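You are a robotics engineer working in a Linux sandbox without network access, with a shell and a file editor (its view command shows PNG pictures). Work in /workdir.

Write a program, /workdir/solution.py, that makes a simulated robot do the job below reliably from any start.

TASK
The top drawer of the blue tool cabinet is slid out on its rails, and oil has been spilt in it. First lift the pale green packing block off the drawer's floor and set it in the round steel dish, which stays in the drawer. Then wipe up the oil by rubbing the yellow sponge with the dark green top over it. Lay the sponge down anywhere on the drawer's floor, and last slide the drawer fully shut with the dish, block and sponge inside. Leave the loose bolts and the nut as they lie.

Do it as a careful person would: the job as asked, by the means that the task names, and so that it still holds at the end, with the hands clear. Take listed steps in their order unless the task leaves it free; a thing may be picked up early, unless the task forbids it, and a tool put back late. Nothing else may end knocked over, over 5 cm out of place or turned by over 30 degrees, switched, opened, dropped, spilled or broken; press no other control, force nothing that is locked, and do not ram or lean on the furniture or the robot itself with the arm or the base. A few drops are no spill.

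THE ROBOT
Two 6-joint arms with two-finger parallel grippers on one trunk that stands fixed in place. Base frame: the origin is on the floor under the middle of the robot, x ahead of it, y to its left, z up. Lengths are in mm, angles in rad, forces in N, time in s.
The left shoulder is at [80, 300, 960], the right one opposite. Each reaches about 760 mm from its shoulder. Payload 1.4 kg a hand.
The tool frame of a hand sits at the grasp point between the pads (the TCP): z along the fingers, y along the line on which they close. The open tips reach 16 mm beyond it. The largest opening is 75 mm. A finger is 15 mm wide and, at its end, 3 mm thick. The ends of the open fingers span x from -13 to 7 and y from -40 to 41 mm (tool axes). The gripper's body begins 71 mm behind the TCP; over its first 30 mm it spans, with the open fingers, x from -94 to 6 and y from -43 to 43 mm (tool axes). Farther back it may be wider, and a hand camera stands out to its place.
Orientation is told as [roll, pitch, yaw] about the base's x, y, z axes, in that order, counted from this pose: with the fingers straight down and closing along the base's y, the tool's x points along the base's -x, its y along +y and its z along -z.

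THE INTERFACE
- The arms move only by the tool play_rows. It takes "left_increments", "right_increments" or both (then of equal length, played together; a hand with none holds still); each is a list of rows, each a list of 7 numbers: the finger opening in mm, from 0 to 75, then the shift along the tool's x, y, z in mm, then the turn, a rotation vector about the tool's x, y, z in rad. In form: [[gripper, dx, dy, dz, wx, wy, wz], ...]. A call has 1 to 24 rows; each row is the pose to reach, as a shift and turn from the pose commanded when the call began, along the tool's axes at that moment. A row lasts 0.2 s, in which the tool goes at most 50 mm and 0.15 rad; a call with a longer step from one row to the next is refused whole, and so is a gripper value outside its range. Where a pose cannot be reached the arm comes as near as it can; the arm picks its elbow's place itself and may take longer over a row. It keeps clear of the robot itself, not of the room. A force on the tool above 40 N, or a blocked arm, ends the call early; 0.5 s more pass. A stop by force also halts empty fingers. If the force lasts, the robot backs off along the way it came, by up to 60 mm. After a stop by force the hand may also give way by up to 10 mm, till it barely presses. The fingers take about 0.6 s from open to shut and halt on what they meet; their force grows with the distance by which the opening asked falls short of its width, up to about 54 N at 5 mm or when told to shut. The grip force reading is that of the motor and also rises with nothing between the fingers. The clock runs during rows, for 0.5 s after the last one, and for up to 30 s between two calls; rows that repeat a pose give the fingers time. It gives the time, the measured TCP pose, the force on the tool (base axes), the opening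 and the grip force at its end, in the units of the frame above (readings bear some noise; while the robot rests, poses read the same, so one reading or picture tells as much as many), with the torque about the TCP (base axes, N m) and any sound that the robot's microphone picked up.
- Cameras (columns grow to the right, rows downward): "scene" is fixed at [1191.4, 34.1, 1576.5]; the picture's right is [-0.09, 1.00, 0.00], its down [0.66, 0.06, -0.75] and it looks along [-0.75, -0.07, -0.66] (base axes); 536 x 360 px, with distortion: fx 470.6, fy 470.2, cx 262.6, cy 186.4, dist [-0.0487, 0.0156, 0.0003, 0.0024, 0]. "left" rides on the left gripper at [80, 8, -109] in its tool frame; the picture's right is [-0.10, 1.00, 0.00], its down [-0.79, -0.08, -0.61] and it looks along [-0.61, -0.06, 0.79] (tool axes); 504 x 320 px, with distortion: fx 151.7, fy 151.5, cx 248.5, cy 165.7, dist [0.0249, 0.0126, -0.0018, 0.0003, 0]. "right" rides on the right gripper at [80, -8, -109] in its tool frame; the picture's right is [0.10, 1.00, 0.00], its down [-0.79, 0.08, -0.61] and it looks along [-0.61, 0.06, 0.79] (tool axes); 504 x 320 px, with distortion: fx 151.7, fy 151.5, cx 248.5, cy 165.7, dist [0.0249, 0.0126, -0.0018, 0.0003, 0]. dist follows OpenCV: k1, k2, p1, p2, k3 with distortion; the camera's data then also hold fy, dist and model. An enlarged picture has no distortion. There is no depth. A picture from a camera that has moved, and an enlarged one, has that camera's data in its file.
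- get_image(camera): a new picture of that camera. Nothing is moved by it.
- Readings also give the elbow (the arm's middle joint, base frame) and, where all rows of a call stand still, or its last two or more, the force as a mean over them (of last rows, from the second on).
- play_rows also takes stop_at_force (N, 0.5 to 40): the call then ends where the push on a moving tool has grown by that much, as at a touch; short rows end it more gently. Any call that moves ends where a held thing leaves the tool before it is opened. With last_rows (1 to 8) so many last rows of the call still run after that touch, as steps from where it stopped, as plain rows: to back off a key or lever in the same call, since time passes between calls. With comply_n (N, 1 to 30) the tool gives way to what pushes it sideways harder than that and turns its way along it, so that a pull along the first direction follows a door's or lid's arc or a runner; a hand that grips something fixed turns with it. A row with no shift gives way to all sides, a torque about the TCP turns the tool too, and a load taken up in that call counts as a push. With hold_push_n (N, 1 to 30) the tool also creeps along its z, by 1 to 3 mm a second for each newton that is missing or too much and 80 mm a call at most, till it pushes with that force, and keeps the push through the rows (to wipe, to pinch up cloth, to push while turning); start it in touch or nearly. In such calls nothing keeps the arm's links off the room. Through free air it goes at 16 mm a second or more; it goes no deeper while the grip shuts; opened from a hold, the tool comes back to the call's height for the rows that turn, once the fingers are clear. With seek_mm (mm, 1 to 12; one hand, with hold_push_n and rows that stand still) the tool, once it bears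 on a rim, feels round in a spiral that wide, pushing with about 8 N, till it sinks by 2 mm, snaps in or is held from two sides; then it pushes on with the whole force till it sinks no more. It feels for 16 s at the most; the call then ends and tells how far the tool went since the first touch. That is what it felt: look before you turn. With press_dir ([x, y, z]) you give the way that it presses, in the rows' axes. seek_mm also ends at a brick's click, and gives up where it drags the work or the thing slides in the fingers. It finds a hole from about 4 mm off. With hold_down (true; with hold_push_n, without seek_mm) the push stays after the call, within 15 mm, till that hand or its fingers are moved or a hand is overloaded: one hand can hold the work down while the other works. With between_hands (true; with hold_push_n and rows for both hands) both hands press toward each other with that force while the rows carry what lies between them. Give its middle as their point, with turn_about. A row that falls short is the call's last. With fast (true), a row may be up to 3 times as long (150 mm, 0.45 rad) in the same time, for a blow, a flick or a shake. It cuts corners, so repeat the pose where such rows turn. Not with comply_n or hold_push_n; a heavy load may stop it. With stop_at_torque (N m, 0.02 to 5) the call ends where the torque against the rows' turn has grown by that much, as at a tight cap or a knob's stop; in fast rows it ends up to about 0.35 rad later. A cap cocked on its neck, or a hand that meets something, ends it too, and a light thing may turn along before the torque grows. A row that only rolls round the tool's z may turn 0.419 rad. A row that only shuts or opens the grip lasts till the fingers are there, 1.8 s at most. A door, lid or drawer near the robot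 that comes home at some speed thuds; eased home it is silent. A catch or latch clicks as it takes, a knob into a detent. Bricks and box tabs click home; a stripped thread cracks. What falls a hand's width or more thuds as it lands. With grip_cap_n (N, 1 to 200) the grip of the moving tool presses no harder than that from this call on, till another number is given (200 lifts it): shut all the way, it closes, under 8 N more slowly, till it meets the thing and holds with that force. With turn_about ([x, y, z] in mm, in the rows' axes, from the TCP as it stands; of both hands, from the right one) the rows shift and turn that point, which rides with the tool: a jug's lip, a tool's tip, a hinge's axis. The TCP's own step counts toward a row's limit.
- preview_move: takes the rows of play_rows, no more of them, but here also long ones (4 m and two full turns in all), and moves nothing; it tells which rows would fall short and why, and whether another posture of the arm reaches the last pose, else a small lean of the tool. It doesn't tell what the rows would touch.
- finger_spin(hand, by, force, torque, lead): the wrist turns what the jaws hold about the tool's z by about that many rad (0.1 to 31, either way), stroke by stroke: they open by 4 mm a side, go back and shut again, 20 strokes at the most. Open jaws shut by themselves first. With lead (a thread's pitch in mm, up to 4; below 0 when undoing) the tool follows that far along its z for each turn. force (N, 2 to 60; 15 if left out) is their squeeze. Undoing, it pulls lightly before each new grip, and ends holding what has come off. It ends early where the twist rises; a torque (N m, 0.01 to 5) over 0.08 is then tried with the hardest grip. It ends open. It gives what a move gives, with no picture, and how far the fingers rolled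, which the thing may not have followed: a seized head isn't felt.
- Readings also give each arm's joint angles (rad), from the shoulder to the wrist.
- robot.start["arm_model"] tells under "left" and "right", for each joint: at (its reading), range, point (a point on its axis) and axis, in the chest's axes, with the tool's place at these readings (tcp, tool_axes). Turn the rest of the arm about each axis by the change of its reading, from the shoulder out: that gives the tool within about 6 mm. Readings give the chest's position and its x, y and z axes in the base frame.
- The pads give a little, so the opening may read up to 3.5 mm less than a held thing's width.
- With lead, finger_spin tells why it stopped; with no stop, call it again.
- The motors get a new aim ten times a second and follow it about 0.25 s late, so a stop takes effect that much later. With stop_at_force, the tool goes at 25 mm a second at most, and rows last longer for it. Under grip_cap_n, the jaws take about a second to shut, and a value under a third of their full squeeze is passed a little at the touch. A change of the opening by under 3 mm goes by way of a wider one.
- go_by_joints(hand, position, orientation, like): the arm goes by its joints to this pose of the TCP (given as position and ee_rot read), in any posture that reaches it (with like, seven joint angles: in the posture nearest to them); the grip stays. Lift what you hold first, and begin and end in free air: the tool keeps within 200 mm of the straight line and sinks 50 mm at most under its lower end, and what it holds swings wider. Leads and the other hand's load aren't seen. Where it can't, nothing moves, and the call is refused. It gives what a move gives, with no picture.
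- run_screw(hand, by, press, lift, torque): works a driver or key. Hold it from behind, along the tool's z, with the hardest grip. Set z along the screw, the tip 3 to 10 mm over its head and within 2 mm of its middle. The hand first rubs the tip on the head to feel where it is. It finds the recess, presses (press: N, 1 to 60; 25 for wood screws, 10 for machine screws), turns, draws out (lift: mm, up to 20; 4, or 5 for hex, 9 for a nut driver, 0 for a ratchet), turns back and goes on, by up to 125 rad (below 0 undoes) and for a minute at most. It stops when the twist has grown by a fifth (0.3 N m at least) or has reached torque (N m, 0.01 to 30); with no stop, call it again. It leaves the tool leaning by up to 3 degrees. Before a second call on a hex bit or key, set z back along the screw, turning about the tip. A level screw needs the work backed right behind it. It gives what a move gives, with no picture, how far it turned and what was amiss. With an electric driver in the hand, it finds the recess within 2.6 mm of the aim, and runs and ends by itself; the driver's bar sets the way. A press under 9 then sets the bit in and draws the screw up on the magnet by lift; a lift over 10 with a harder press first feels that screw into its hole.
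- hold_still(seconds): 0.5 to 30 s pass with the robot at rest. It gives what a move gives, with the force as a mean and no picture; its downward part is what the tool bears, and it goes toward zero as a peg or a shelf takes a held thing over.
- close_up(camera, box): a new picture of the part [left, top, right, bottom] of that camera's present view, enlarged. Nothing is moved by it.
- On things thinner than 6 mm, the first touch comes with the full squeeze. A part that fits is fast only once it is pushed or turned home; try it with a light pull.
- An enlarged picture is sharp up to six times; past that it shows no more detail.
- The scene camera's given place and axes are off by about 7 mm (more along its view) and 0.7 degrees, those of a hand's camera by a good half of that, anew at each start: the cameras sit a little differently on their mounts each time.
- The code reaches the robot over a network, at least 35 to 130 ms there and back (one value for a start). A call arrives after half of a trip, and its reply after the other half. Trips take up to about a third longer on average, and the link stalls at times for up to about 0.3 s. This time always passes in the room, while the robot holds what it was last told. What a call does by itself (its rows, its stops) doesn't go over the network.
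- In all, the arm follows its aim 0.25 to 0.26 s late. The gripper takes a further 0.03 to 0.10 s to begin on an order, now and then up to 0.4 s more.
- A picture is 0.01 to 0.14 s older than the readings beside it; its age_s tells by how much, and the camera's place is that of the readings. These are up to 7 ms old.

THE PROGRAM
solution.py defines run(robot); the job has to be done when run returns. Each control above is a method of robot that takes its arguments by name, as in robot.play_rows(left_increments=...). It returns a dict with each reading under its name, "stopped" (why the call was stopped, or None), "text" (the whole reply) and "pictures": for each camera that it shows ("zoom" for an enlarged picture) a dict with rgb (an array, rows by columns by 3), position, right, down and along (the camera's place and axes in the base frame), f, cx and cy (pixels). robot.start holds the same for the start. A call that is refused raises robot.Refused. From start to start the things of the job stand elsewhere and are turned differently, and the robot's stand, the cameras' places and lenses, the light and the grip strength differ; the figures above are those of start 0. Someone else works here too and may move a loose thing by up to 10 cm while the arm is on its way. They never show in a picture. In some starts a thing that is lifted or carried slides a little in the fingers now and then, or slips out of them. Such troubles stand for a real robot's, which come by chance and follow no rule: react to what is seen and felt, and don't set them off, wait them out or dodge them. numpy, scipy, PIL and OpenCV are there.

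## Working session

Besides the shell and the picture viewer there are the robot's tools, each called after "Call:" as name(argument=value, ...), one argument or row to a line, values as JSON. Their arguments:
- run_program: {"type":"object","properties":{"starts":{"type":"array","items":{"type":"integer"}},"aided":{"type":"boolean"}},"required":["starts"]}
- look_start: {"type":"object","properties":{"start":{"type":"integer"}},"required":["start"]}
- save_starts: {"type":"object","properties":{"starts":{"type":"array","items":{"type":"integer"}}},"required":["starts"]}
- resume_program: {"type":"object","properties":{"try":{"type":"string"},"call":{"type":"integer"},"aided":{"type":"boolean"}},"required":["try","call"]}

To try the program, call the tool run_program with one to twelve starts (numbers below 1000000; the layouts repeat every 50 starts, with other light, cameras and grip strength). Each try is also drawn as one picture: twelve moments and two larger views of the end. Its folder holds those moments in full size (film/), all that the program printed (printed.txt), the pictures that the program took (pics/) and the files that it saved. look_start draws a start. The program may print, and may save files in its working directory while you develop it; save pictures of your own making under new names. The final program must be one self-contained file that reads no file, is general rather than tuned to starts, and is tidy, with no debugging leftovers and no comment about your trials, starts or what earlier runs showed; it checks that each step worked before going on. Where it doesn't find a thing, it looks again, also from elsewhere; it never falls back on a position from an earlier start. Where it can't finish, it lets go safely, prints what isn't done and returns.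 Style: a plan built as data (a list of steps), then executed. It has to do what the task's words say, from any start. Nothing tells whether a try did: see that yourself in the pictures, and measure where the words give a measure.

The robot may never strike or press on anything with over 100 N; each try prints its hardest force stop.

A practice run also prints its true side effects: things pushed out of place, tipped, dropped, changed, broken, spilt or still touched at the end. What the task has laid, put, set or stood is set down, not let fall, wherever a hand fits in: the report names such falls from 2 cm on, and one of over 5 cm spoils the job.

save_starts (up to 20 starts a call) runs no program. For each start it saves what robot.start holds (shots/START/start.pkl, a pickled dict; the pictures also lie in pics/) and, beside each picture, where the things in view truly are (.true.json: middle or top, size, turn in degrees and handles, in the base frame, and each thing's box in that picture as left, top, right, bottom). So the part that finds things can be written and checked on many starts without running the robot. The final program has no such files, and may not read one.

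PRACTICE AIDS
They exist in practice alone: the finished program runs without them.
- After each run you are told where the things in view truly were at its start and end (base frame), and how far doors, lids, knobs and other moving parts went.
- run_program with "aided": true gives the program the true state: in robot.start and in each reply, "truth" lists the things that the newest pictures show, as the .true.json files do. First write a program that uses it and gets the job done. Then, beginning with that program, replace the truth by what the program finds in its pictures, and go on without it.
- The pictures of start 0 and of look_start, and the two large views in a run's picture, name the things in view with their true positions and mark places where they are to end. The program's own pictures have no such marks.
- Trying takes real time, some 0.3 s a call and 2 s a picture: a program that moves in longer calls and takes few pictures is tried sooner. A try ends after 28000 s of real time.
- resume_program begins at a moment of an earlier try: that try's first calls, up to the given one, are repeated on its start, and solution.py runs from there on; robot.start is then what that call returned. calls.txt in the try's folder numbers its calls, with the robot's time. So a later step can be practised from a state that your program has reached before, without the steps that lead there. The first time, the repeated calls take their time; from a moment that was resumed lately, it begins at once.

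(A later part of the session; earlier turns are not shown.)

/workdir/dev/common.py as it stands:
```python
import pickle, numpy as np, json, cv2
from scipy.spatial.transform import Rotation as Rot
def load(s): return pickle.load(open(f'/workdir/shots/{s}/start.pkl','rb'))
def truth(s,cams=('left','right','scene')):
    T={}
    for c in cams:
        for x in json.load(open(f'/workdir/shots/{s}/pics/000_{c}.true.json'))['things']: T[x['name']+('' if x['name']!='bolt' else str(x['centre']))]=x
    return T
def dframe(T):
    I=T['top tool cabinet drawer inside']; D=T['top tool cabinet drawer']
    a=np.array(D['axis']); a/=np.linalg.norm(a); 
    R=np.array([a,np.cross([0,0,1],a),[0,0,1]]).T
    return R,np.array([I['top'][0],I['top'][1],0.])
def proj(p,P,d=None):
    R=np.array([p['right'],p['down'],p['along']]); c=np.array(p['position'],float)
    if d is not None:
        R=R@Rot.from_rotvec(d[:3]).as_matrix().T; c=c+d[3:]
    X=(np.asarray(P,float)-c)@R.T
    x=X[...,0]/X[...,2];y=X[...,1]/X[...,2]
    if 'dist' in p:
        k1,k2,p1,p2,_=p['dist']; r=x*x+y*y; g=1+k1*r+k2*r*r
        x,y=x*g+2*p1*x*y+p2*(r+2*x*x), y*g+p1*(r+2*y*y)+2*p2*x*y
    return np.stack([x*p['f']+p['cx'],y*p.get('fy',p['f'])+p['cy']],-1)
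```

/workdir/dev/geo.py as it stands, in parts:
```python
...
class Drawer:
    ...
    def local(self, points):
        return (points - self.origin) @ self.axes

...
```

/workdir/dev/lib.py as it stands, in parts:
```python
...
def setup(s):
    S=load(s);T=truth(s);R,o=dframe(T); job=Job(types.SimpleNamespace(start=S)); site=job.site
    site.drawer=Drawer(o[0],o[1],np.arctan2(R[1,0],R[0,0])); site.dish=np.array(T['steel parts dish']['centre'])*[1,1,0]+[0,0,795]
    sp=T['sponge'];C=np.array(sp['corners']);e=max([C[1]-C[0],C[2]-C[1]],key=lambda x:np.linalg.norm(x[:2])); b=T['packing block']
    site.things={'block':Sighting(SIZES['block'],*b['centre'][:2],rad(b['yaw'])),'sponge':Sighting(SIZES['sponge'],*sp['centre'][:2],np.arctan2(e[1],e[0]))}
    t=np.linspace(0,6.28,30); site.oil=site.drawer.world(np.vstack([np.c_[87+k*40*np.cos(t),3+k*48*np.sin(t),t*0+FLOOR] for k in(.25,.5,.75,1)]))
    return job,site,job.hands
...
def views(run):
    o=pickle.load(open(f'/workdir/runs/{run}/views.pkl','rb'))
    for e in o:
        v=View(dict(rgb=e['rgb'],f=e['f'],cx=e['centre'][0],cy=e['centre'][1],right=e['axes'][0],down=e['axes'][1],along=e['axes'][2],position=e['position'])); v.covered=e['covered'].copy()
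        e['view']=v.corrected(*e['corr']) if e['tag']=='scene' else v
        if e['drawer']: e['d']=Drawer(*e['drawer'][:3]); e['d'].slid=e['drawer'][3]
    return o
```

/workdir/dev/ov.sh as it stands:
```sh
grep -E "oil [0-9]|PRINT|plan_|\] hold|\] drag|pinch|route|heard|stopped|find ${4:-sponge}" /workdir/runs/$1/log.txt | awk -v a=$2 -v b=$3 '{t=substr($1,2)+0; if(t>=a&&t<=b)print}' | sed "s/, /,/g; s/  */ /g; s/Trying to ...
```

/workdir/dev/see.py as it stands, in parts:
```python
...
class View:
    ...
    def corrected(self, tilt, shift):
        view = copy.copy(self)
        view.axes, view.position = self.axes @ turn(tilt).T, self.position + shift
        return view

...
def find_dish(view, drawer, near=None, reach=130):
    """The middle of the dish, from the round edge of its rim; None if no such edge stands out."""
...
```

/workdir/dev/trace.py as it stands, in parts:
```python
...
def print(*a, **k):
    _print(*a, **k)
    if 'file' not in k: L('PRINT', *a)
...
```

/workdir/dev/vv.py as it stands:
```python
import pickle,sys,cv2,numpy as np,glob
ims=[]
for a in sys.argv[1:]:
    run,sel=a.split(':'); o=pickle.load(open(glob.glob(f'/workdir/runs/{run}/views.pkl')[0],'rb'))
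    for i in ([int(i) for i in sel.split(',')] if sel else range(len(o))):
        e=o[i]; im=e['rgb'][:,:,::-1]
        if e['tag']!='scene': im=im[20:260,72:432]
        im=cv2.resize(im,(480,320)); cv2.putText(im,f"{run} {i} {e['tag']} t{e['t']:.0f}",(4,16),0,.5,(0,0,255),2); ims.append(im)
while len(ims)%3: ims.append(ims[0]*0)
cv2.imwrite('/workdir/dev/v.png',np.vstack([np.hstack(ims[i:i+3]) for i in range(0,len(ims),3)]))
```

```bash
cd /workdir/dev; ls e1*.py; ls ../runs | sed -n '/03[2-9]/p' | tr '\n' ' '; for r in 034_start* 035_start* 036_start* 037_start* 038_start* 039_start*; do :; done; for r in ../runs/03[4-9]_start*; do echo "== $r"; cut -c1-170 $r/printed.txt | head -9; done
```

```text
e10.py
e11.py
e12.py
e13.py
e14.py
e15.py
e16.py
e17.py
e18.py
032_start0 032_start10 032_start26 032_start39 033_start0 033_start10 033_start26 033_start39 034_start18 034_start43 034_start9 035_start1 035_start29 035_start43 036_start1 036_start18 036_start43 037_start1 037_start43 037_start9 038_start1 038_start41 038_start43 039_start1 039_start43 == ../runs/034_start18
A [127, 300, 15] right e5 tilt 43 roll -22 [11, -7] z 11 w 0.0 [102, 253, 15]
  [-15, -60, 28] lag [2, 8, 25] w 0.0 Fz 7 [103, 253, 15] 
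== ../runs/034_start43
A [155, 300, 15] right e8 tilt 41 roll -22 [15, -3] z 1 w 0.0 [115, 270, 16]
  [-46, -53, 19] lag [4, 8, 38] w 0.0 Fz 4 [116, 270, 15] 
== ../runs/034_start9
Traceback (most recent call last):
  File "solution.py", line 1524, in run
    pos, rot = job.reach('sponge', hand, holds(x)[0], max(e, 4)); hand.grip(44.0)
               ~~~~~~~~~^^^^^^^^^^^^^^^^^^^^^^^^^^^^^^^^^^^^^^^^
  File "solution.py", line 1211, in reach
== ../runs/035_start1
A [201, 198, 15] left e6 tilt 61 roll -34 [30, 15] z -2 w 2.7 [163, 204, 20]
  [-58, -36, 32] lag [7, 4, 25] w 2.7 Fz -1 [165, 207, 27] 
  [-39, -27, 66] lag [7, 7, 17] w 2.9 Fz -2 [176, 210, 47] 
  [-81, -36, 32] lag [72, 30, 84] w 2.9 Fz -15 [151, 205, 24] 
  [-75, -36, 33] lag [75, 36, 49] w 2.7 Fz -3 [156, 206, 26] hand): the arm was blocked (ha
  [-75, -36, 13] lag [75, 36, 70] w 2.6 Fz -2 [158, 206, 16] hand): the force on the tool p
  [-76, -20, 16] lag [76, 20, 47] w 2.7 Fz 2 [157, 214, 18] 
  [-72, -28, 11] lag [72, 28, 55] w 2.6 Fz -1 [161, 212, 17] hand): the force on the tool p
  [-71, -19, 26] lag [71, 19, 35] w 2.6 Fz 2 [159, 215, 22] 
== ../runs/035_start29
A [124, 300, 15] left e12 tilt 56 roll -27 [28, 13] z 3 w 8.0 [84, 268, 18]
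  [-36, -53, 29] lag [4, 9, 24] w 8.0 Fz 0 [86, 269, 20] 
  [-26, -45, 44] lag [6, 18, 35] w 8.0 Fz -3 [93, 272, 29] 
  [-62, -49, 97] lag [56, 40, -3] w 8.0 Fz -8 [43, 265, 80] 
  [-66, -45, 112] lag [66, 45, 26] w 8.0 Fz -4 [42, 268, 92]  hand): the arm was blocked (h
  [-56, -33, 134] lag [56, 33, 28] w 7.6 Fz -8 [47, 275, 107] 
  [-9, -20, 173] lag [9, 20, 11] w 7.6 Fz 1 [105, 302, 166]  hand): the arm was blocked; t
  [-1, -1, 191] lag [1, 1, 21] w 7.6 Fz -2 [114, 322, 186] 
  [1, 1, 239] lag [-1, -1, -1] w 7.6 Fz -3 [116, 326, 234] 
== ../runs/035_start43
A [155, 300, 15] right e5 tilt 34 roll -22 [27, 15] z 1 w 1.6 [122, 265, 17]
  [-25, -69, 26] lag [0, 11, 33] w 1.2 Fz -2 [125, 267, 20] 
  [-20, -49, 68] lag [4, 12, 8] w 1.6 Fz -2 [129, 279, 50] 
  [4, -27, 92] lag [-8, 17, 26] w 1.6 Fz -5 [140, 284, 66] 
  [5, -42, 87] lag [-5, 42, 55] w 1.2 Fz -1 [143, 276, 64] ht hand): the arm was blocked;
  [3, -22, 101] lag [-3, 22, 36] w 1.6 Fz -5 [141, 286, 73] 
  [2, -41, 86] lag [-2, 41, 66] w 1.2 Fz -1 [141, 277, 63] ht hand): the arm was blocked;
  [2, -22, 99] lag [-2, 22, 36] w 1.6 Fz -6 [140, 286, 72] 
  [2, -41, 85] lag [-2, 41, 64] w 1.2 Fz -1 [140, 277, 63] ht hand): the arm was blocked;
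== ../runs/036_start1
A [201, 198, 15] right e3 tilt 38 roll -23 [33, 16] z 2 w 3.2 [161, 206, 15]
  arc [-24, -19, 63] w 3.0 F [-6, 0, -3] [169, 218, 38] 
  8 [-12, -21, 96] w 2.9 F [-15, 1, -8] [174, 213, 54] 
  12 [-8, -22, 120] w 2.9 F [-3, -2, -18] [176, 212, 62] 
  12 [-3, -19, 136] w 3.4 F [-5, -2, -21] [179, 214, 66] 
  16 [-1, 4, 249] w 0.9 F [-1, 1, 2] [162, 204, 16] : the held thing left the tool; the comm
== ../runs/036_start18
A [126, 300, 15] right e8 tilt 40 roll -23 [29, 5] z 3 w 7.6 [118, 249, 18]
  arc [0, -45, 74] w 5.7 F [4, -5, -2] [111, 264, 43] 
  8 [14, -30, 112] w 2.3 F [-11, 3, -5] [120, 268, 61] 
  12 [-2, -33, 142] w 2.3 F [10, -3, -4] [125, 260, 56] : the arm was blocked; the commanded pos
  12 [13, -30, 152] w 2.3 F [5, 0, -14] [131, 264, 70] 
  16 [19, -33, 133] w 2.3 F [-18, 10, -9] [130, 264, 68] 
  16 [39, -47, 95] w 2.3 F [2, -1, -5] [137, 257, 57]  the force on the tool passed its limit 
  20 [28, -42, 162] w 2.3 F [5, 1, -5] [146, 259, 103] 
  20 [33, -45, 148] w 2.3 F [-7, 5, -5] [144, 259, 101] 
== ../runs/036_start43
A [155, 300, 15] right e5 tilt 34 roll -23 [29, 14] z 1 w 0.0 [121, 267, 16]
  arc [-15, -40, 83] w 0.0 F [-1, -2, -2] [130, 283, 54] 
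  8 [1, -29, 116] w 0.0 F [-17, 6, -6] [140, 286, 77] 
== ../runs/037_start1
A [201, 198, 15] right e4 tilt 40 roll -23 [34, 18] z 1 w 3.0 [162, 205, 15]
  arc [-24, -20, 64] w 2.9 F [-9, 0, -1] [169, 218, 37] 
30/97/-6 -27/111/-8 -7/169/-1ld thing l [162, 205, 16]
== ../runs/037_start43
A [155, 300, 15] right e5 tilt 34 roll -22 [26, 14] z 0 w 0.0 [121, 269, 16]
  arc [-12, -34, 96] w 0.0 F [6, -3, -1] [131, 263, 16] 
42/168/-0 -13/220/-1 [131, 263, 16]
== ../runs/037_start9
Traceback (most recent call last):
  File "solution.py", line 1533, in run
    pos, rot = job.reach('sponge', hand, hold, max(e, 4))
               ~~~~~~~~~^^^^^^^^^^^^^^^^^^^^^^^^^^^^^^^^^
  File "solution.py", line 1211, in reach
== ../runs/038_start1
Traceback (most recent call last):
  File "solution.py", line 1536, in run
    hand.opening = o; hand.line(np.r_[pos[:2], FLOOR + tip_depth(rot, max(o, 8)) - 1], rot, step=2, grip_cap_n=200)
                      ~~~~~~~~~^^^^^^^^^^^^^^^^^^^^^^^^^^^^^^^^^^^^^^^^^^^^^^^^^^^^^^^^^^^^^^^^^^^^^^^^^^^^^^^^^^^^
  File "solution.py", line 633, in line
== ../runs/038_start41
Traceback (most recent call last):
  File "solution.py", line 1536, in run
    hand.opening = o; hand.line(np.r_[pos[:2], FLOOR + tip_depth(rot, max(o, 8)) - 1], rot, step=2, grip_cap_n=200)
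                      ~~~~~~~~~^^^^^^^^^^^^^^^^^^^^^^^^^^^^^^^^^^^^^^^^^^^^^^^^^^^^^^^^^^^^^^^^^^^^^^^^^^^^^^^^^^^^
  File "solution.py", line 633, in line
== ../runs/038_start43
Traceback (most recent call last):
  File "solution.py", line 1536, in run
    hand.opening = o; hand.line(np.r_[pos[:2], FLOOR + tip_depth(rot, max(o, 8)) - 1], rot, step=2, grip_cap_n=200)
                      ~~~~~~~~~^^^^^^^^^^^^^^^^^^^^^^^^^^^^^^^^^^^^^^^^^^^^^^^^^^^^^^^^^^^^^^^^^^^^^^^^^^^^^^^^^^^^
  File "solution.py", line 633, in line
== ../runs/039_start1
stopped in row 9 (right hand): the held thing left the tool; the comma
A [201, 198, 15] right e2 tilt 54 roll -18 [27, -12] z 20 w 7.9 [165, 206, 18]
the right arm stopped: stopped in row 24 (right hand): the arm was blocked (hand on something outside); the commanded pose is now the measured one
== ../runs/039_start43
stopped in row 11 (right hand): the held thing left the tool; the comm
A [155, 300, 15] right e5 tilt 36 roll -23 [24, 14] z 20 w 0.4 [122, 267, 16]
  arc [-14, -35, 83] w 0.4 F [-9, 1, -2] [130, 280, 50] 
35/115/-6 -5/148/-6 -8/150/-6 -9/154/-9 39/274/1 [165, 300, 252]
```

Call:
run_program(
  starts=[100,102,103,104,111,112,127,128,134,135,140,148],
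)

```text
start 100: the program ran to its end; ended at 532 s after 313 calls; force stops 0; side effects: dish was pushed out of place; packing block was let fall 3 cm into its place; picture: runs/045_start100/film.png
truly, at the start (base frame, mm): packing block middle [425.0, -60.0, 803.0], turned 86.0 degrees; steel parts dish middle [367.0, 74.0, 816.0], turned 47.0 degrees; sponge middle [636.0, -144.0, 811.0]; top tool cabinet drawer inside top [577.0, -3.0, 795.0], turned -45.0 degrees; top tool cabinet drawer middle [506.0, -74.0, 838.0], slid to 375.0 (shut 0.0, open 375.0); bolt middle [568.0, 115.0, 803.0], turned -41.0 degrees; index card middle [658.0, 304.0, 961.0], turned -45.0 degrees; rubber stamp middle [707.0, 467.0, 997.0], turned -45.0 degrees
truly, at the end (base frame, mm): sponge middle [783.0, 305.0, 811.0]; top tool cabinet drawer middle [771.0, 191.0, 838.0], slid to 0.0 (shut 0.0, open 375.0); index card middle [658.0, 304.0, 961.0], turned -45.0 degrees; rubber stamp middle [707.0, 467.0, 997.0], turned -45.0 degrees
truly, parts that move: top tool cabinet drawer slides from 0 (shut) to 375 (open) mm: 375 at the start, -0 to 375 on the way, 0 at the end
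Trying to set the packing block in the dish: the left arm stopped: stopped in row 1 (left hand): the held thing left the tool; the commanded pose is now the measured one
The job is done.

start 102: the program ran to its end; ended at 1029 s after 584 calls; force stops 0; side effects: none; picture: runs/045_start102/film.png
truly, at the start (base frame, mm): packing block middle [513.0, 137.0, 803.0], turned -135.0 degrees; steel parts dish middle [665.0, 208.0, 816.0], turned -174.0 degrees; sponge middle [352.0, -124.0, 811.0]; top tool cabinet drawer inside top [563.0, -11.0, 795.0], turned -135.0 degrees; top tool cabinet drawer middle [492.0, 60.0, 838.0], slid to 375.0 (shut 0.0, open 375.0); bolt middle [454.0, -207.0, 803.0], turned -106.0 degrees; nut middle [573.0, -90.0, 799.0], turned -115.0 degrees
truly, at the end (base frame, mm): sponge middle [684.0, -293.0, 811.0]; top tool cabinet drawer middle [756.0, -205.0, 838.0], slid to 1.1 (shut 0.0, open 375.0)
truly, parts that move: top tool cabinet drawer slides from 0 (shut) to 375 (open) mm: 375 at the start, -0 to 375 on the way, 1.1 at the end; second tool cabinet drawer slides from 0 (shut) to 375 (open) mm: 0 at the start, 0 to 0 on the way, 0 at the end; third tool cabinet drawer slides from 0 (shut) to 375 (open) mm: 0 at the start, 0 to 0 on the way, 0 at the end
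Trying to set the packing block in the dish: the left arm stopped: stopped in row 8 (left hand): the held thing left the tool; the commanded pose is now the measured one
Trying to set the packing block in the dish: the left arm stopped: stopped in row 3 (left hand): the held thing left the tool; the commanded pose is now the measured one
The job is done.

start 103: the program ran to its end; ended at 422 s after 257 calls; force stops 0; side effects: none; picture: runs/045_start103/film.png
truly, at the start (base frame, mm): packing block middle [437.0, -38.0, 803.0], turned 5.0 degrees; steel parts dish middle [381.0, 98.0, 816.0], turned 48.0 degrees; sponge middle [611.0, -154.0, 811.0]; top tool cabinet drawer inside top [577.0, -3.0, 795.0], turned -45.0 degrees; top tool cabinet drawer middle [506.0, -74.0, 838.0], slid to 375.0 (shut 0.0, open 375.0); bolt middle [568.0, 115.0, 803.0], turned -41.0 degrees; index card middle [658.0, 304.0, 961.0], turned -45.0 degrees; rubber stamp middle [707.0, 467.0, 997.0], turned -45.0 degrees
truly, at the end (base frame, mm): packing block middle [643.0, 357.0, 817.0], turned 11.0 degrees; steel parts dish middle [646.0, 363.0, 816.0], turned 48.0 degrees; sponge middle [780.0, 297.0, 811.0]; top tool cabinet drawer middle [771.0, 191.0, 838.0], slid to 0.0 (shut 0.0, open 375.0); index card middle [658.0, 304.0, 961.0], turned -45.0 degrees; rubber stamp middle [707.0, 467.0, 997.0], turned -45.0 degrees
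truly, parts that move: top tool cabinet drawer slides from 0 (shut) to 375 (open) mm: 375 at the start, -0 to 375 on the way, 0 at the end; argon valve turns from 0 (shut) to 120 (open) degrees: 0 at the start, 0 to 0 on the way, 0 at the end
The job is done.

start 104: the program ran to its end; ended at 1396 s after 758 calls; force stops 0; side effects: none; picture: runs/045_start104/film.png
truly, at the start (base frame, mm): packing block middle [501.0, -64.0, 803.0], turned 92.0 degrees; steel parts dish middle [412.0, 79.0, 816.0], turned -145.0 degrees; sponge middle [680.0, -136.0, 811.0]; top tool cabinet drawer inside top [648.0, -3.0, 795.0], turned -45.0 degrees; top tool cabinet drawer middle [577.0, -74.0, 838.0], slid to 375.0 (shut 0.0, open 375.0); bolt middle [638.0, 115.0, 803.0], turned -41.0 degrees; index card middle [728.0, 304.0, 961.0], turned -45.0 degrees; rubber stamp middle [778.0, 467.0, 997.0], turned -45.0 degrees; nut middle [727.0, 7.0, 799.0], turned -25.0 degrees
truly, at the end (base frame, mm): steel parts dish middle [677.0, 344.0, 816.0], turned -144.0 degrees; sponge middle [821.0, 328.0, 811.0]; top tool cabinet drawer middle [842.0, 191.0, 838.0], slid to 0.0 (shut 0.0, open 375.0)
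truly, parts that move: top tool cabinet drawer slides from 0 (shut) to 375 (open) mm: 375 at the start, -0 to 375 on the way, 0 at the end; second tool cabinet drawer slides from 0 (shut) to 375 (open) mm: 0 at the start, 0 to 0 on the way, 0 at the end
Trying to set the packing block in the dish: the block no longer lies as it did
Trying to set the packing block in the dish: the left arm stopped: stopped in row 1 (left hand): the held thing left the tool; the commanded pose is now the measured one
Trying to wipe up the oil and lay the sponge down: the right arm stopped: stopped in row 5 (right hand): the arm was blocked; the commanded pose is now the measured one
Trying to wipe up the oil and lay the sponge down: the right arm stopped: stopped in row 5 (right hand): the arm was blocked; the commanded pose is now the measured one
Trying to wipe up the oil and lay the sponge down: the sponge no longer lies as it did
The job is done.

start 111: the program ran to its end; ended at 560 s after 330 calls; force stops 0; side effects: dish was pushed out of place; picture: runs/045_start111/film.png
truly, at the start (base frame, mm): packing block middle [464.0, -17.0, 803.0], turned -45.0 degrees; steel parts dish middle [434.0, 147.0, 816.0], turned 41.0 degrees; sponge middle [650.0, -179.0, 811.0]; top tool cabinet drawer inside top [612.0, 33.0, 795.0], turned -45.0 degrees; top tool cabinet drawer middle [541.0, -39.0, 838.0], slid to 375.0 (shut 0.0, open 375.0); bolt middle [603.0, 150.0, 803.0], turned -41.0 degrees; index card middle [693.0, 339.0, 961.0], turned -45.0 degrees
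truly, at the end (base frame, mm): packing block middle [648.0, 394.0, 817.0], turned 72.0 degrees; steel parts dish middle [646.0, 385.0, 816.0], turned 160.0 degrees; sponge middle [888.0, 324.0, 811.0]; top tool cabinet drawer middle [806.0, 227.0, 838.0], slid to 0.0 (shut 0.0, open 375.0); index card middle [693.0, 339.0, 961.0], turned -45.0 degrees
truly, parts that move: top tool cabinet drawer slides from 0 (shut) to 375 (open) mm: 375 at the start, 0 to 375 on the way, 0 at the end
The job is done.

start 112: the program ran to its end; ended at 388 s after 231 calls; force stops 0; side effects: none; picture: runs/045_start112/film.png
truly, at the start (base frame, mm): packing block middle [461.0, 141.0, 803.0], turned 148.0 degrees; steel parts dish middle [513.0, 303.0, 816.0], turned -109.0 degrees; sponge middle [569.0, -152.0, 811.0]; top tool cabinet drawer inside top [606.0, 90.0, 795.0], turned -90.0 degrees; top tool cabinet drawer middle [505.0, 90.0, 838.0], slid to 375.0 (shut 0.0, open 375.0); bolt middle [682.0, 180.0, 803.0], turned -86.0 degrees; nut middle [669.0, 41.0, 799.0], turned -70.0 degrees; bolt middle [667.0, -125.0, 803.0], turned -61.0 degrees; index card middle [880.0, 250.0, 961.0], turned -90.0 degrees
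truly, at the end (base frame, mm): packing block middle [889.0, 306.0, 817.0], turned -123.0 degrees; steel parts dish middle [888.0, 303.0, 816.0], turned -109.0 degrees; top tool cabinet drawer middle [880.0, 90.0, 838.0], slid to 0.0 (shut 0.0, open 375.0)
truly, parts that move: top tool cabinet drawer slides from 0 (shut) to 375 (open) mm: 375 at the start, 0 to 375 on the way, 0 at the end
The job is done.

start 127: the program ran to its end; ended at 629 s after 371 calls; force stops 0; side effects: none; picture: runs/045_start127/film.png
truly, at the start (base frame, mm): packing block middle [510.0, 146.0, 803.0], turned -74.0 degrees; steel parts dish middle [672.0, 193.0, 816.0], turned 21.0 degrees; sponge middle [358.0, -148.0, 811.0]; top tool cabinet drawer inside top [563.0, -11.0, 795.0], turned -135.0 degrees; top tool cabinet drawer middle [492.0, 60.0, 838.0], slid to 375.0 (shut 0.0, open 375.0); bolt middle [454.0, -207.0, 803.0], turned -106.0 degrees; nut middle [573.0, -90.0, 799.0], turned -115.0 degrees
truly, at the end (base frame, mm): steel parts dish middle [938.0, -72.0, 816.0], turned 21.0 degrees; sponge middle [765.0, -323.0, 811.0]; top tool cabinet drawer middle [757.0, -205.0, 838.0], slid to 0.0 (shut 0.0, open 375.0)
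truly, parts that move: top tool cabinet drawer slides from 0 (shut) to 375 (open) mm: 375 at the start, -0 to 375 on the way, 0 at the end; second tool cabinet drawer slides from 0 (shut) to 375 (open) mm: 0 at the start, 0 to 0 on the way, 0 at the end; third tool cabinet drawer slides from 0 (shut) to 375 (open) mm: 0 at the start, 0 to 0 on the way, 0 at the end
The job is done.

start 128: the program ran to its end; ended at 558 s after 305 calls; force stops 0; side effects: dish was pushed out of place; picture: runs/045_start128/film.png
truly, at the start (base frame, mm): packing block middle [450.0, 148.0, 803.0], turned -92.0 degrees; steel parts dish middle [573.0, 299.0, 816.0], turned 94.0 degrees; sponge middle [567.0, -141.0, 811.0]; top tool cabinet drawer inside top [606.0, 90.0, 795.0], turned -90.0 degrees; top tool cabinet drawer middle [505.0, 90.0, 838.0], slid to 375.0 (shut 0.0, open 375.0); bolt middle [682.0, 180.0, 803.0], turned -86.0 degrees; nut middle [669.0, 41.0, 799.0], turned -70.0 degrees; bolt middle [667.0, -125.0, 803.0], turned -61.0 degrees; index card middle [880.0, 250.0, 961.0], turned -90.0 degrees
truly, at the end (base frame, mm): sponge middle [879.0, -65.0, 811.0]; top tool cabinet drawer middle [880.0, 90.0, 838.0], slid to -0.0 (shut 0.0, open 375.0)
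truly, parts that move: top tool cabinet drawer slides from 0 (shut) to 375 (open) mm: 375 at the start, -0 to 375 on the way, -0 at the end; third tool cabinet drawer slides from 0 (shut) to 375 (open) mm: 0 at the start, 0 to 0 on the way, 0 at the end; second tool cabinet drawer slides from 0 (shut) to 375 (open) mm: 0 at the start, 0 to 0 on the way, 0 at the end
Trying to wipe up the oil and lay the sponge down: the sponge no longer lies as it did
Trying to wipe up the oil and lay the sponge down: the sponge no longer lies as it did
The job is done.

start 134: the program ran to its end; ended at 3003 s after 1772 calls; force stops 0; side effects: none; picture: runs/045_start134/film.png
truly, at the start (base frame, mm): packing block middle [505.0, 52.0, 803.0], turned 89.0 degrees; steel parts dish middle [655.0, 98.0, 816.0], turned -133.0 degrees; sponge middle [368.0, -199.0, 811.0]; top tool cabinet drawer inside top [563.0, -82.0, 795.0], turned -135.0 degrees; top tool cabinet drawer middle [492.0, -11.0, 838.0], slid to 375.0 (shut 0.0, open 375.0); bolt middle [454.0, -278.0, 803.0], turned -106.0 degrees; nut middle [573.0, -161.0, 799.0], turned -115.0 degrees; bolt middle [680.0, -73.0, 803.0], turned -131.0 degrees; plastic cup middle [735.0, -311.0, 1010.0], turned -135.0 degrees; second tool cabinet drawer middle [757.0, -276.0, 687.0], slid to 0.0 (shut 0.0, open 375.0)
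truly, at the end (base frame, mm): packing block middle [696.0, 121.0, 817.0], turned -135.0 degrees; steel parts dish middle [682.0, 108.0, 816.0], turned -109.0 degrees; sponge middle [618.0, -52.0, 811.0]; top tool cabinet drawer inside top [566.0, -86.0, 795.0], turned -135.0 degrees; top tool cabinet drawer middle [495.0, -15.0, 838.0], slid to 369.9 (shut 0.0, open 375.0); bolt middle [457.0, -283.0, 803.0], turned -106.0 degrees; nut middle [576.0, -164.0, 799.0], turned -115.0 degrees
truly, parts that move: top tool cabinet drawer slides from 0 (shut) to 375 (open) mm: 375 at the start, 369.7 to 375 on the way, 369.9 at the end; second tool cabinet drawer slides from 0 (shut) to 375 (open) mm: 0 at the start, 0 to 0 on the way, 0 at the end; third tool cabinet drawer slides from 0 (shut) to 375 (open) mm: 0 at the start, 0 to 0 on the way, 0 at the end
Trying to set the packing block in the dish: no hand can move the block from where it lies
Trying to set the packing block in the dish: no hand can move the block from where it lies
Trying to set the packing block in the dish: the hand's camera doesn't show the block
Trying to set the packing block in the dish: the block is not to be seen
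Trying to set the packing block in the dish: no hand can move the block from where it lies
Trying to set the packing block in the dish: the left arm stopped: stopped in row 4 (left hand): the arm was blocked (hand on something outside); the commanded pose is now the measured one
Trying to wipe up the oil and lay the sponge down: the sponge no longer lies as it did
Trying to wipe up the oil and lay the sponge down: the sponge no longer lies as it did
Trying to wipe up the oil and lay the sponge down: the sponge no longer lies as it did
Trying to wipe up the oil and lay the sponge down: the sponge no longer lies as it did
Trying to wipe up the oil and lay the sponge down: the sponge no longer lies as it did
Not done: wipe up the oil and lay the sponge down; slide the drawer shut

start 135: the program ran to its end; ended at 604 s after 359 calls; force stops 0; side effects: none; picture: runs/045_start135/film.png
truly, at the start (base frame, mm): packing block middle [568.0, -13.0, 803.0], turned 159.0 degrees; steel parts dish middle [677.0, 66.0, 816.0], turned 121.0 degrees; sponge middle [437.0, -154.0, 811.0]; top tool cabinet drawer inside top [634.0, -153.0, 795.0], turned -135.0 degrees; top tool cabinet drawer middle [562.0, -82.0, 838.0], slid to 375.0 (shut 0.0, open 375.0); bolt middle [525.0, -348.0, 803.0], turned -106.0 degrees; nut middle [643.0, -232.0, 799.0], turned -115.0 degrees; bolt middle [751.0, -143.0, 803.0], turned -131.0 degrees; plastic cup middle [806.0, -382.0, 1010.0], turned -135.0 degrees; second tool cabinet drawer middle [828.0, -347.0, 687.0], slid to 0.0 (shut 0.0, open 375.0)
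truly, at the end (base frame, mm): top tool cabinet drawer middle [828.0, -347.0, 838.0], slid to -0.0 (shut 0.0, open 375.0)
truly, parts that move: top tool cabinet drawer slides from 0 (shut) to 375 (open) mm: 375 at the start, -0 to 375 on the way, -0 at the end; second tool cabinet drawer slides from 0 (shut) to 375 (open) mm: 0 at the start, 0 to 0 on the way, 0 at the end; third tool cabinet drawer slides from 0 (shut) to 375 (open) mm: 0 at the start, 0 to 0 on the way, 0 at the end
The job is done.

start 140: the program ran to its end; ended at 678 s after 381 calls; force stops 0; side effects: none; picture: runs/045_start140/film.png
truly, at the start (base frame, mm): packing block middle [441.0, -40.0, 803.0], turned -133.0 degrees; steel parts dish middle [422.0, 111.0, 816.0], turned -136.0 degrees; sponge middle [648.0, -257.0, 811.0]; top tool cabinet drawer inside top [577.0, -3.0, 795.0], turned -45.0 degrees; top tool cabinet drawer middle [506.0, -74.0, 838.0], slid to 375.0 (shut 0.0, open 375.0); bolt middle [568.0, 115.0, 803.0], turned -41.0 degrees; index card middle [658.0, 304.0, 961.0], turned -45.0 degrees; rubber stamp middle [707.0, 467.0, 997.0], turned -45.0 degrees
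truly, at the end (base frame, mm): packing block middle [688.0, 381.0, 817.0], turned -126.0 degrees; steel parts dish middle [687.0, 376.0, 816.0], turned -136.0 degrees; sponge middle [867.0, 73.0, 811.0]; top tool cabinet drawer middle [771.0, 191.0, 838.0], slid to -0.0 (shut 0.0, open 375.0); index card middle [658.0, 304.0, 961.0], turned -45.0 degrees; rubber stamp middle [707.0, 467.0, 997.0], turned -45.0 degrees
truly, parts that move: top tool cabinet drawer slides from 0 (shut) to 375 (open) mm: 375 at the start, -0 to 375 on the way, -0 at the end; second tool cabinet drawer slides from 0 (shut) to 375 (open) mm: 0 at the start, 0 to 0 on the way, 0 at the end; third tool cabinet drawer slides from 0 (shut) to 375 (open) mm: 0 at the start, 0 to 0 on the way, 0 at the end
The job is done.

start 148: the program ran to its end; ended at 525 s after 295 calls; force stops 0; side effects: none; picture: runs/045_start148/film.png
truly, at the start (base frame, mm): packing block middle [428.0, 2.0, 803.0], turned -102.0 degrees; steel parts dish middle [366.0, 148.0, 816.0], turned -36.0 degrees; sponge middle [618.0, -161.0, 811.0]; top tool cabinet drawer inside top [577.0, 68.0, 795.0], turned -45.0 degrees; top tool cabinet drawer middle [506.0, -3.0, 838.0], slid to 375.0 (shut 0.0, open 375.0); bolt middle [568.0, 185.0, 803.0], turned -41.0 degrees; nut middle [656.0, 78.0, 799.0], turned -25.0 degrees; index card middle [658.0, 375.0, 961.0], turned -45.0 degrees; second tool cabinet drawer middle [771.0, 262.0, 687.0], slid to 0.0 (shut 0.0, open 375.0); plastic cup middle [806.0, 240.0, 1010.0], turned -45.0 degrees
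truly, at the end (base frame, mm): sponge middle [779.0, 383.0, 811.0]; top tool cabinet drawer middle [771.0, 262.0, 838.0], slid to -0.0 (shut 0.0, open 375.0); index card middle [658.0, 375.0, 961.0], turned -45.0 degrees
truly, parts that move: top tool cabinet drawer slides from 0 (shut) to 375 (open) mm: 375 at the start, -0 to 375 on the way, -0 at the end; second tool cabinet drawer slides from 0 (shut) to 375 (open) mm: 0 at the start, 0 to 0 on the way, 0 at the end; third tool cabinet drawer slides from 0 (shut) to 375 (open) mm: 0 at the start, 0 to 0 on the way, 0 at the end
Trying to set the packing block in the dish: the block no longer lies as it did
The job is done.
```

```bash
cd /workdir/dev; for s in 100 111 128; do echo == $s; grep -E "find dish|PRINT|plan_|\] hold|\] drag|route|heard|stopped|oil " ../runs/045_start$s/log.txt | sed "s/, /,/g; s/  */ /g; s/Trying to [^:]*//; s/ \[\[.*\]\]$//; s/the commanded.*//; s/ [0-9.]*s / /; s/,0\]/]/" | cut -c1-110 | awk '{k=$0; sub(/^\[[0-9]*\]/,"",k); if(k!=p)print; p=k}' | tr '\n' ';'; echo; done
```

```text
== 100
[26] find dish [96,-204];[26] oil 1567 ([51,-50],[133,50]);[26] hold? right [-10,0,19] tilt 17 roll 0 ease -24.3;[26] route 4.1s;[26] drag left [-1,-2,32] tilt 25 roll -19 ease 15.0;[95] find dish [96,-204];[95] oil 1688 ([43,-50],[133,52]);[95] hold! left [2,0,18] tilt 23 roll 0 ease 12.7;[152] plan_block_place [94,-205,33] tilt 23 roll -0 ease 15.0;[156] play l 1 [91,-204,78] err [-3,1,1] w 16.4 F [-4,2,-1] the left arm stopped: stopped in row 1 (left hand);[156] PRINT : the left arm stopped: stopped in row 1 (left hand): the held thing left the tool; ;[181] find dish [94,-201];[181] find dish [95,-202];[181] oil 1706 ([41,-50],[133,54]);[181] hold? right [2,1,28] tilt 33 roll -7 ease -172.7;[181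] route 4.0s;[181] drag right [-11,-1,36] tilt 39 roll 0 ease 15.0;[255] find dish [94,-201];[255] oil 1706 ([41,-50],[133,54]);[255] hold! left [-1,1,27] tilt 44 roll 7 ease 10.6;[296] plan_wipe 5 [60,58,27] [116,-50,27] tilt 44 roll 7 ease 9.8;[458] plan_aside [24,-78,27] tilt 44 roll 7 ease 13.0;[486] find dish [125,-224];[486] oil 0 0;[486] find dish [125,-224];[486] plan_push left [267,-169,125] tilt 53 roll -6 tilt 53 roll -6 ease 19.7;[522] play l 4 [-109,-185,129] err [-5,-6,1] w 0.0 F [-5,-2,-2] heard: click ;[532] PRINT The job is done.;
== 111
[27] find dish [44,-208];[27] oil 1680 ([49,-54],[131,50]);[27] hold? left [-6,0,18] tilt 20 roll 0 ease -2.3;[27] route 3.6s;[27] drag left [-6,-1,32] tilt 21 roll -10 ease 15.0;[94] find dish [45,-208];[94] oil 1787 ([45,-54],[131,52]);[94] hold! left [3,0,18] tilt 9 roll 0 ease 13.0;[126] plan_block_place [45,-210,33] tilt 6 roll 0 ease 15.0;[130] find dish [41,-206];[152] find dish [45,-208];[152] oil 1857 ([39,-54],[131,56]);[152] hold? left [15,1,27] tilt 44 roll 7 ease -456.6;[152] route 0.1s;[152] drag right [0,1,35] tilt 51 roll -1 ease 14.6;[226] find dish [44,-208];[226] oil 1857 ([39,-54],[131,56]);[226] hold? left [23,1,27] tilt 44 roll 7 ease -84.5;[226] route 0.2s;[226] drag right [-16,5,40] tilt 38 roll 14 ease 15.0;[293] find dish [42,-209];[293] oil 1857 ([39,-54],[131,56]);[293] hold! left [23,1,27] tilt 44 roll 7 ease 13.6;[329] plan_wipe 5 [50,36,27] [106,-78,27] tilt 44 roll 7 ease 3.7;[491] plan_aside [-34,-42,27] tilt 44 roll 7 ease 15.0;[516] find dish [101,-224];[516] oil 0 0;[516] find dish [103,-225];[516] plan_push left [268,-156,125] tilt 53 roll -5 tilt 54 roll -5 ease 19.9;[549] play l 4 [-103,-168,127] err [-12,-7,3] w 0.0 F [-7,-1] heard: click ;[560] PRINT The job is done.;
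== 128
[29] find dish [22,-154];[29] find dish [23,-156];[29] oil 1290 ([51,-44],[123,46]);[29] hold? left [10,0,20] tilt 43 roll 0 ease -45.2;[29] route 3.9s;[29] drag left [8,-4,34] tilt 27 roll 9 ease 5.4;[102] find dish [23,-155];[102] oil 1566 ([43,-44],[129,52]);[102] hold! left [3,0,18] tilt 29 roll 0 ease 14.7;[134] plan_block_place [25,-157,33] tilt 28 roll 0 ease 15.0;[140] find dish [20,-152];[165] find dish [18,-153];[165] oil 1593 ([43,-44],[129,54]);[165] hold? right [10,1,26] tilt 49 roll -7 ease -47.2;[165] route 2.8s;[165] drag right [-15,1,39] tilt 16 roll -16 ease 15.0;[203] PRINT : the sponge no longer lies as it did;[213] find dish [18,-153];[213] oil 1595 ([43,-44],[129,54]);[213] hold? right [-10,-1,26] tilt 49 roll -7 ease -53.4;[213] route 3.5s;[213] drag left [13,4,35] tilt 49 roll 0 ease 15.0;[241] PRINT : the sponge no longer lies as it did;[253] find dish [18,-153];[253] oil 1598 ([43,-44],[129,54]);[253] hold? right [10,1,26] tilt 49 roll -7 ease -22.7;[253] route 3.0s;[253] drag right [-20,-2,39] tilt 18 roll -7 ease 15.0;[325] find dish [18,-153];[325] oil 1599 ([43,-44],[129,54]);[325] hold! left [6,1,28] tilt 33 roll 7 ease 15.0;[356] plan_wipe 4 [61,51,28] [111,-53,28] tilt 33 roll 7 ease 4.4;[483] plan_aside [109,144,28] tilt 33 roll 7 ease 15.0;[514] find dish [19,-153];[514] oil 0 0;[514] find dish [19,-153];[514] plan_push left [269,-62,124] tilt 56 roll 6 tilt 80 roll 6 ease 20.0;[544] play l 4 [-107,-60,143] err [-5,3,25] w 0.0 F [-12,3,2] heard: click ;[558] PRINT The job is done.;
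```

```bash
cd /workdir/dev; head -24 ../runs/045_start128/log.txt | cut -c1-140; cat > z13.py <<'E'
from lib import *
import glob
for r in sorted(glob.glob('/workdir/runs/04[35]_start*')):
    r=r.split('/')[-1]
    try: V=[e for e in views(r) if e['tag']=='scene']
    except Exception: continue
    s=int(r.split('start')[1]); job,site,H=setup(s%50); d=V[2]['d']; o=[]
    for e in V[:3]+V[-2:-1]:
        v=e['view'] if e['drawer'] else e['view'].corrected(*V[2]['corr']); f=find_dish(v,d); o.append(None if f is None else d.local(f)[:2].round().astype(int).tolist())
    print(r,site.drawer.local(site.dish)[:2].round(),o)
E
python z13.py; python vv.py 045_start128:0,3,4
```

```text
[0]  view 0 scene
[2]    play l 2   [114, -206, 87] err [1, 0, -1] w 75.0 F [-4, 1, -2] 
[3]    play l 2   [111, -205, 98] err [-2, 1, 3] w 75.0 F [10, 0, 2] 
[4]    play l 3   [115, -207, 114] err [1, 0, -2] w 75.0 F [-8, 0, -2] 
[6]    play l 3   [115, -206, 134] err [2, 0, 3] w 75.0 F [-8, 0, -4] 
[9]    play l 13   [332, -276, 236] err [-4, 0, 0] w 75.0 F [2, 0, 3] 
[12]    play l 13   [179, -326, 426] err [1, -2, -4] w 0.0 F [1, 0, -2] 
[12]  view 1 left
[15]    play l 12   [334, -276, 236] err [-2, 0, 0] w 75.0 F [-2, 0, -4] 
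[15]  mount left [4.8, -0.5, 3.7]
[16]    play r 2   [216, 390, 95] err [2, 0, -4] w 75.0 F [-1, 0, -2] 
[17]    play r 2   [215, 390, 101] err [1, 0, -2] w 75.0 F [1, 0, -3] 
[18]    play r 2   [214, 391, 112] err [-1, 1, 1] w 75.0 F [-1, 0, -3] 
[20]    play r 4   [214, 390, 132] err [-1, -1, -2] w 75.0 F [-1, 0, -4] 
[20]    play r 2   [215, 390, 141] err [1, 0, -1] w 75.0 F [0, 1, -4] 
[23]    play r 8   [336, 457, 241] err [-1, -1, 5] w 75.0 F [1, 0, 2] 
[26]    play r 12   [180, 509, 433] err [1, 3, 2] w 0.0 F [0, 2, -2] 
[26]  view 2 right
[29]    play r 13   [334, 457, 236] err [-3, 0, 1] w 75.0 F [0, 0, 1] 
[29]  mount right [-0.8, -4.4, -0.3]
[29]  view 3 scene
[29]  view 4 scene
[29]  slid 0.0
[29]  find dish [22, -154, 0]
043_start53 [  67. -210.] [[66, -210], [67, -210], [67, -210], [63, -209]]
043_start54 [ 109. -225.] [[111, -226], [109, -225], [111, -226], None]
043_start57 [   8. -214.] [[7, -215], [8, -212], [9, -214], [8, -214]]
043_start62 [  93. -213.] [[96, -211], [94, -212], [94, -217], [124, -227]]
043_start77 [  67. -221.] [[72, -216], [73, -216], [66, -217], [69, -216]]
043_start78 [  33. -209.] [[28, -208], [31, -208], [32, -209], [32, -209]]
043_start84 [  62. -192.] [[67, -190], [66, -189], [67, -190], [61, -188]]
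043_start85 [ 124. -185.] [[123, -186], [123, -182], [123, -186], [121, -186]]
043_start87 [ 104. -210.] [[111, -211], [106, -213], [107, -214], [34, -173]]
043_start90 [  29. -190.] [[26, -194], [24, -193], [26, -194], [28, -195]]
045_start100 [  94. -203.] [[95, -206], [95, -203], [96, -204], [125, -224]]
045_start102 [  83. -227.] [[88, -224], [86, -224], [86, -224], [86, -224]]
045_start103 [  67. -210.] [[67, -212], [67, -214], [67, -214], [67, -212]]
045_start104 [ 109. -225.] [[110, -225], [109, -225], [110, -226], [110, -226]]
045_start111 [  45. -206.] [[43, -208], [45, -208], [44, -208], [103, -225]]
045_start112 [  93. -213.] [[89, -209], [95, -219], [95, -213], [92, -213]]
045_start127 [  67. -221.] [[65, -220], [63, -222], [65, -220], [65, -220]]
045_start128 [  33. -209.] [[29, -209], [22, -154], [22, -154], [19, -153]]
045_start134 [  62. -192.] [[77, -234], [77, -234], [76, -234], [45, -217]]
045_start135 [ 124. -185.] [[128, -183], [129, -183], [128, -183], [129, -184]]
045_start140 [  29. -190.] [[28, -192], [28, -192], [27, -193], [24, -192]]
045_start148 [  93. -206.] [[99, -209], [94, -212], [94, -212], [97, -210]]
```

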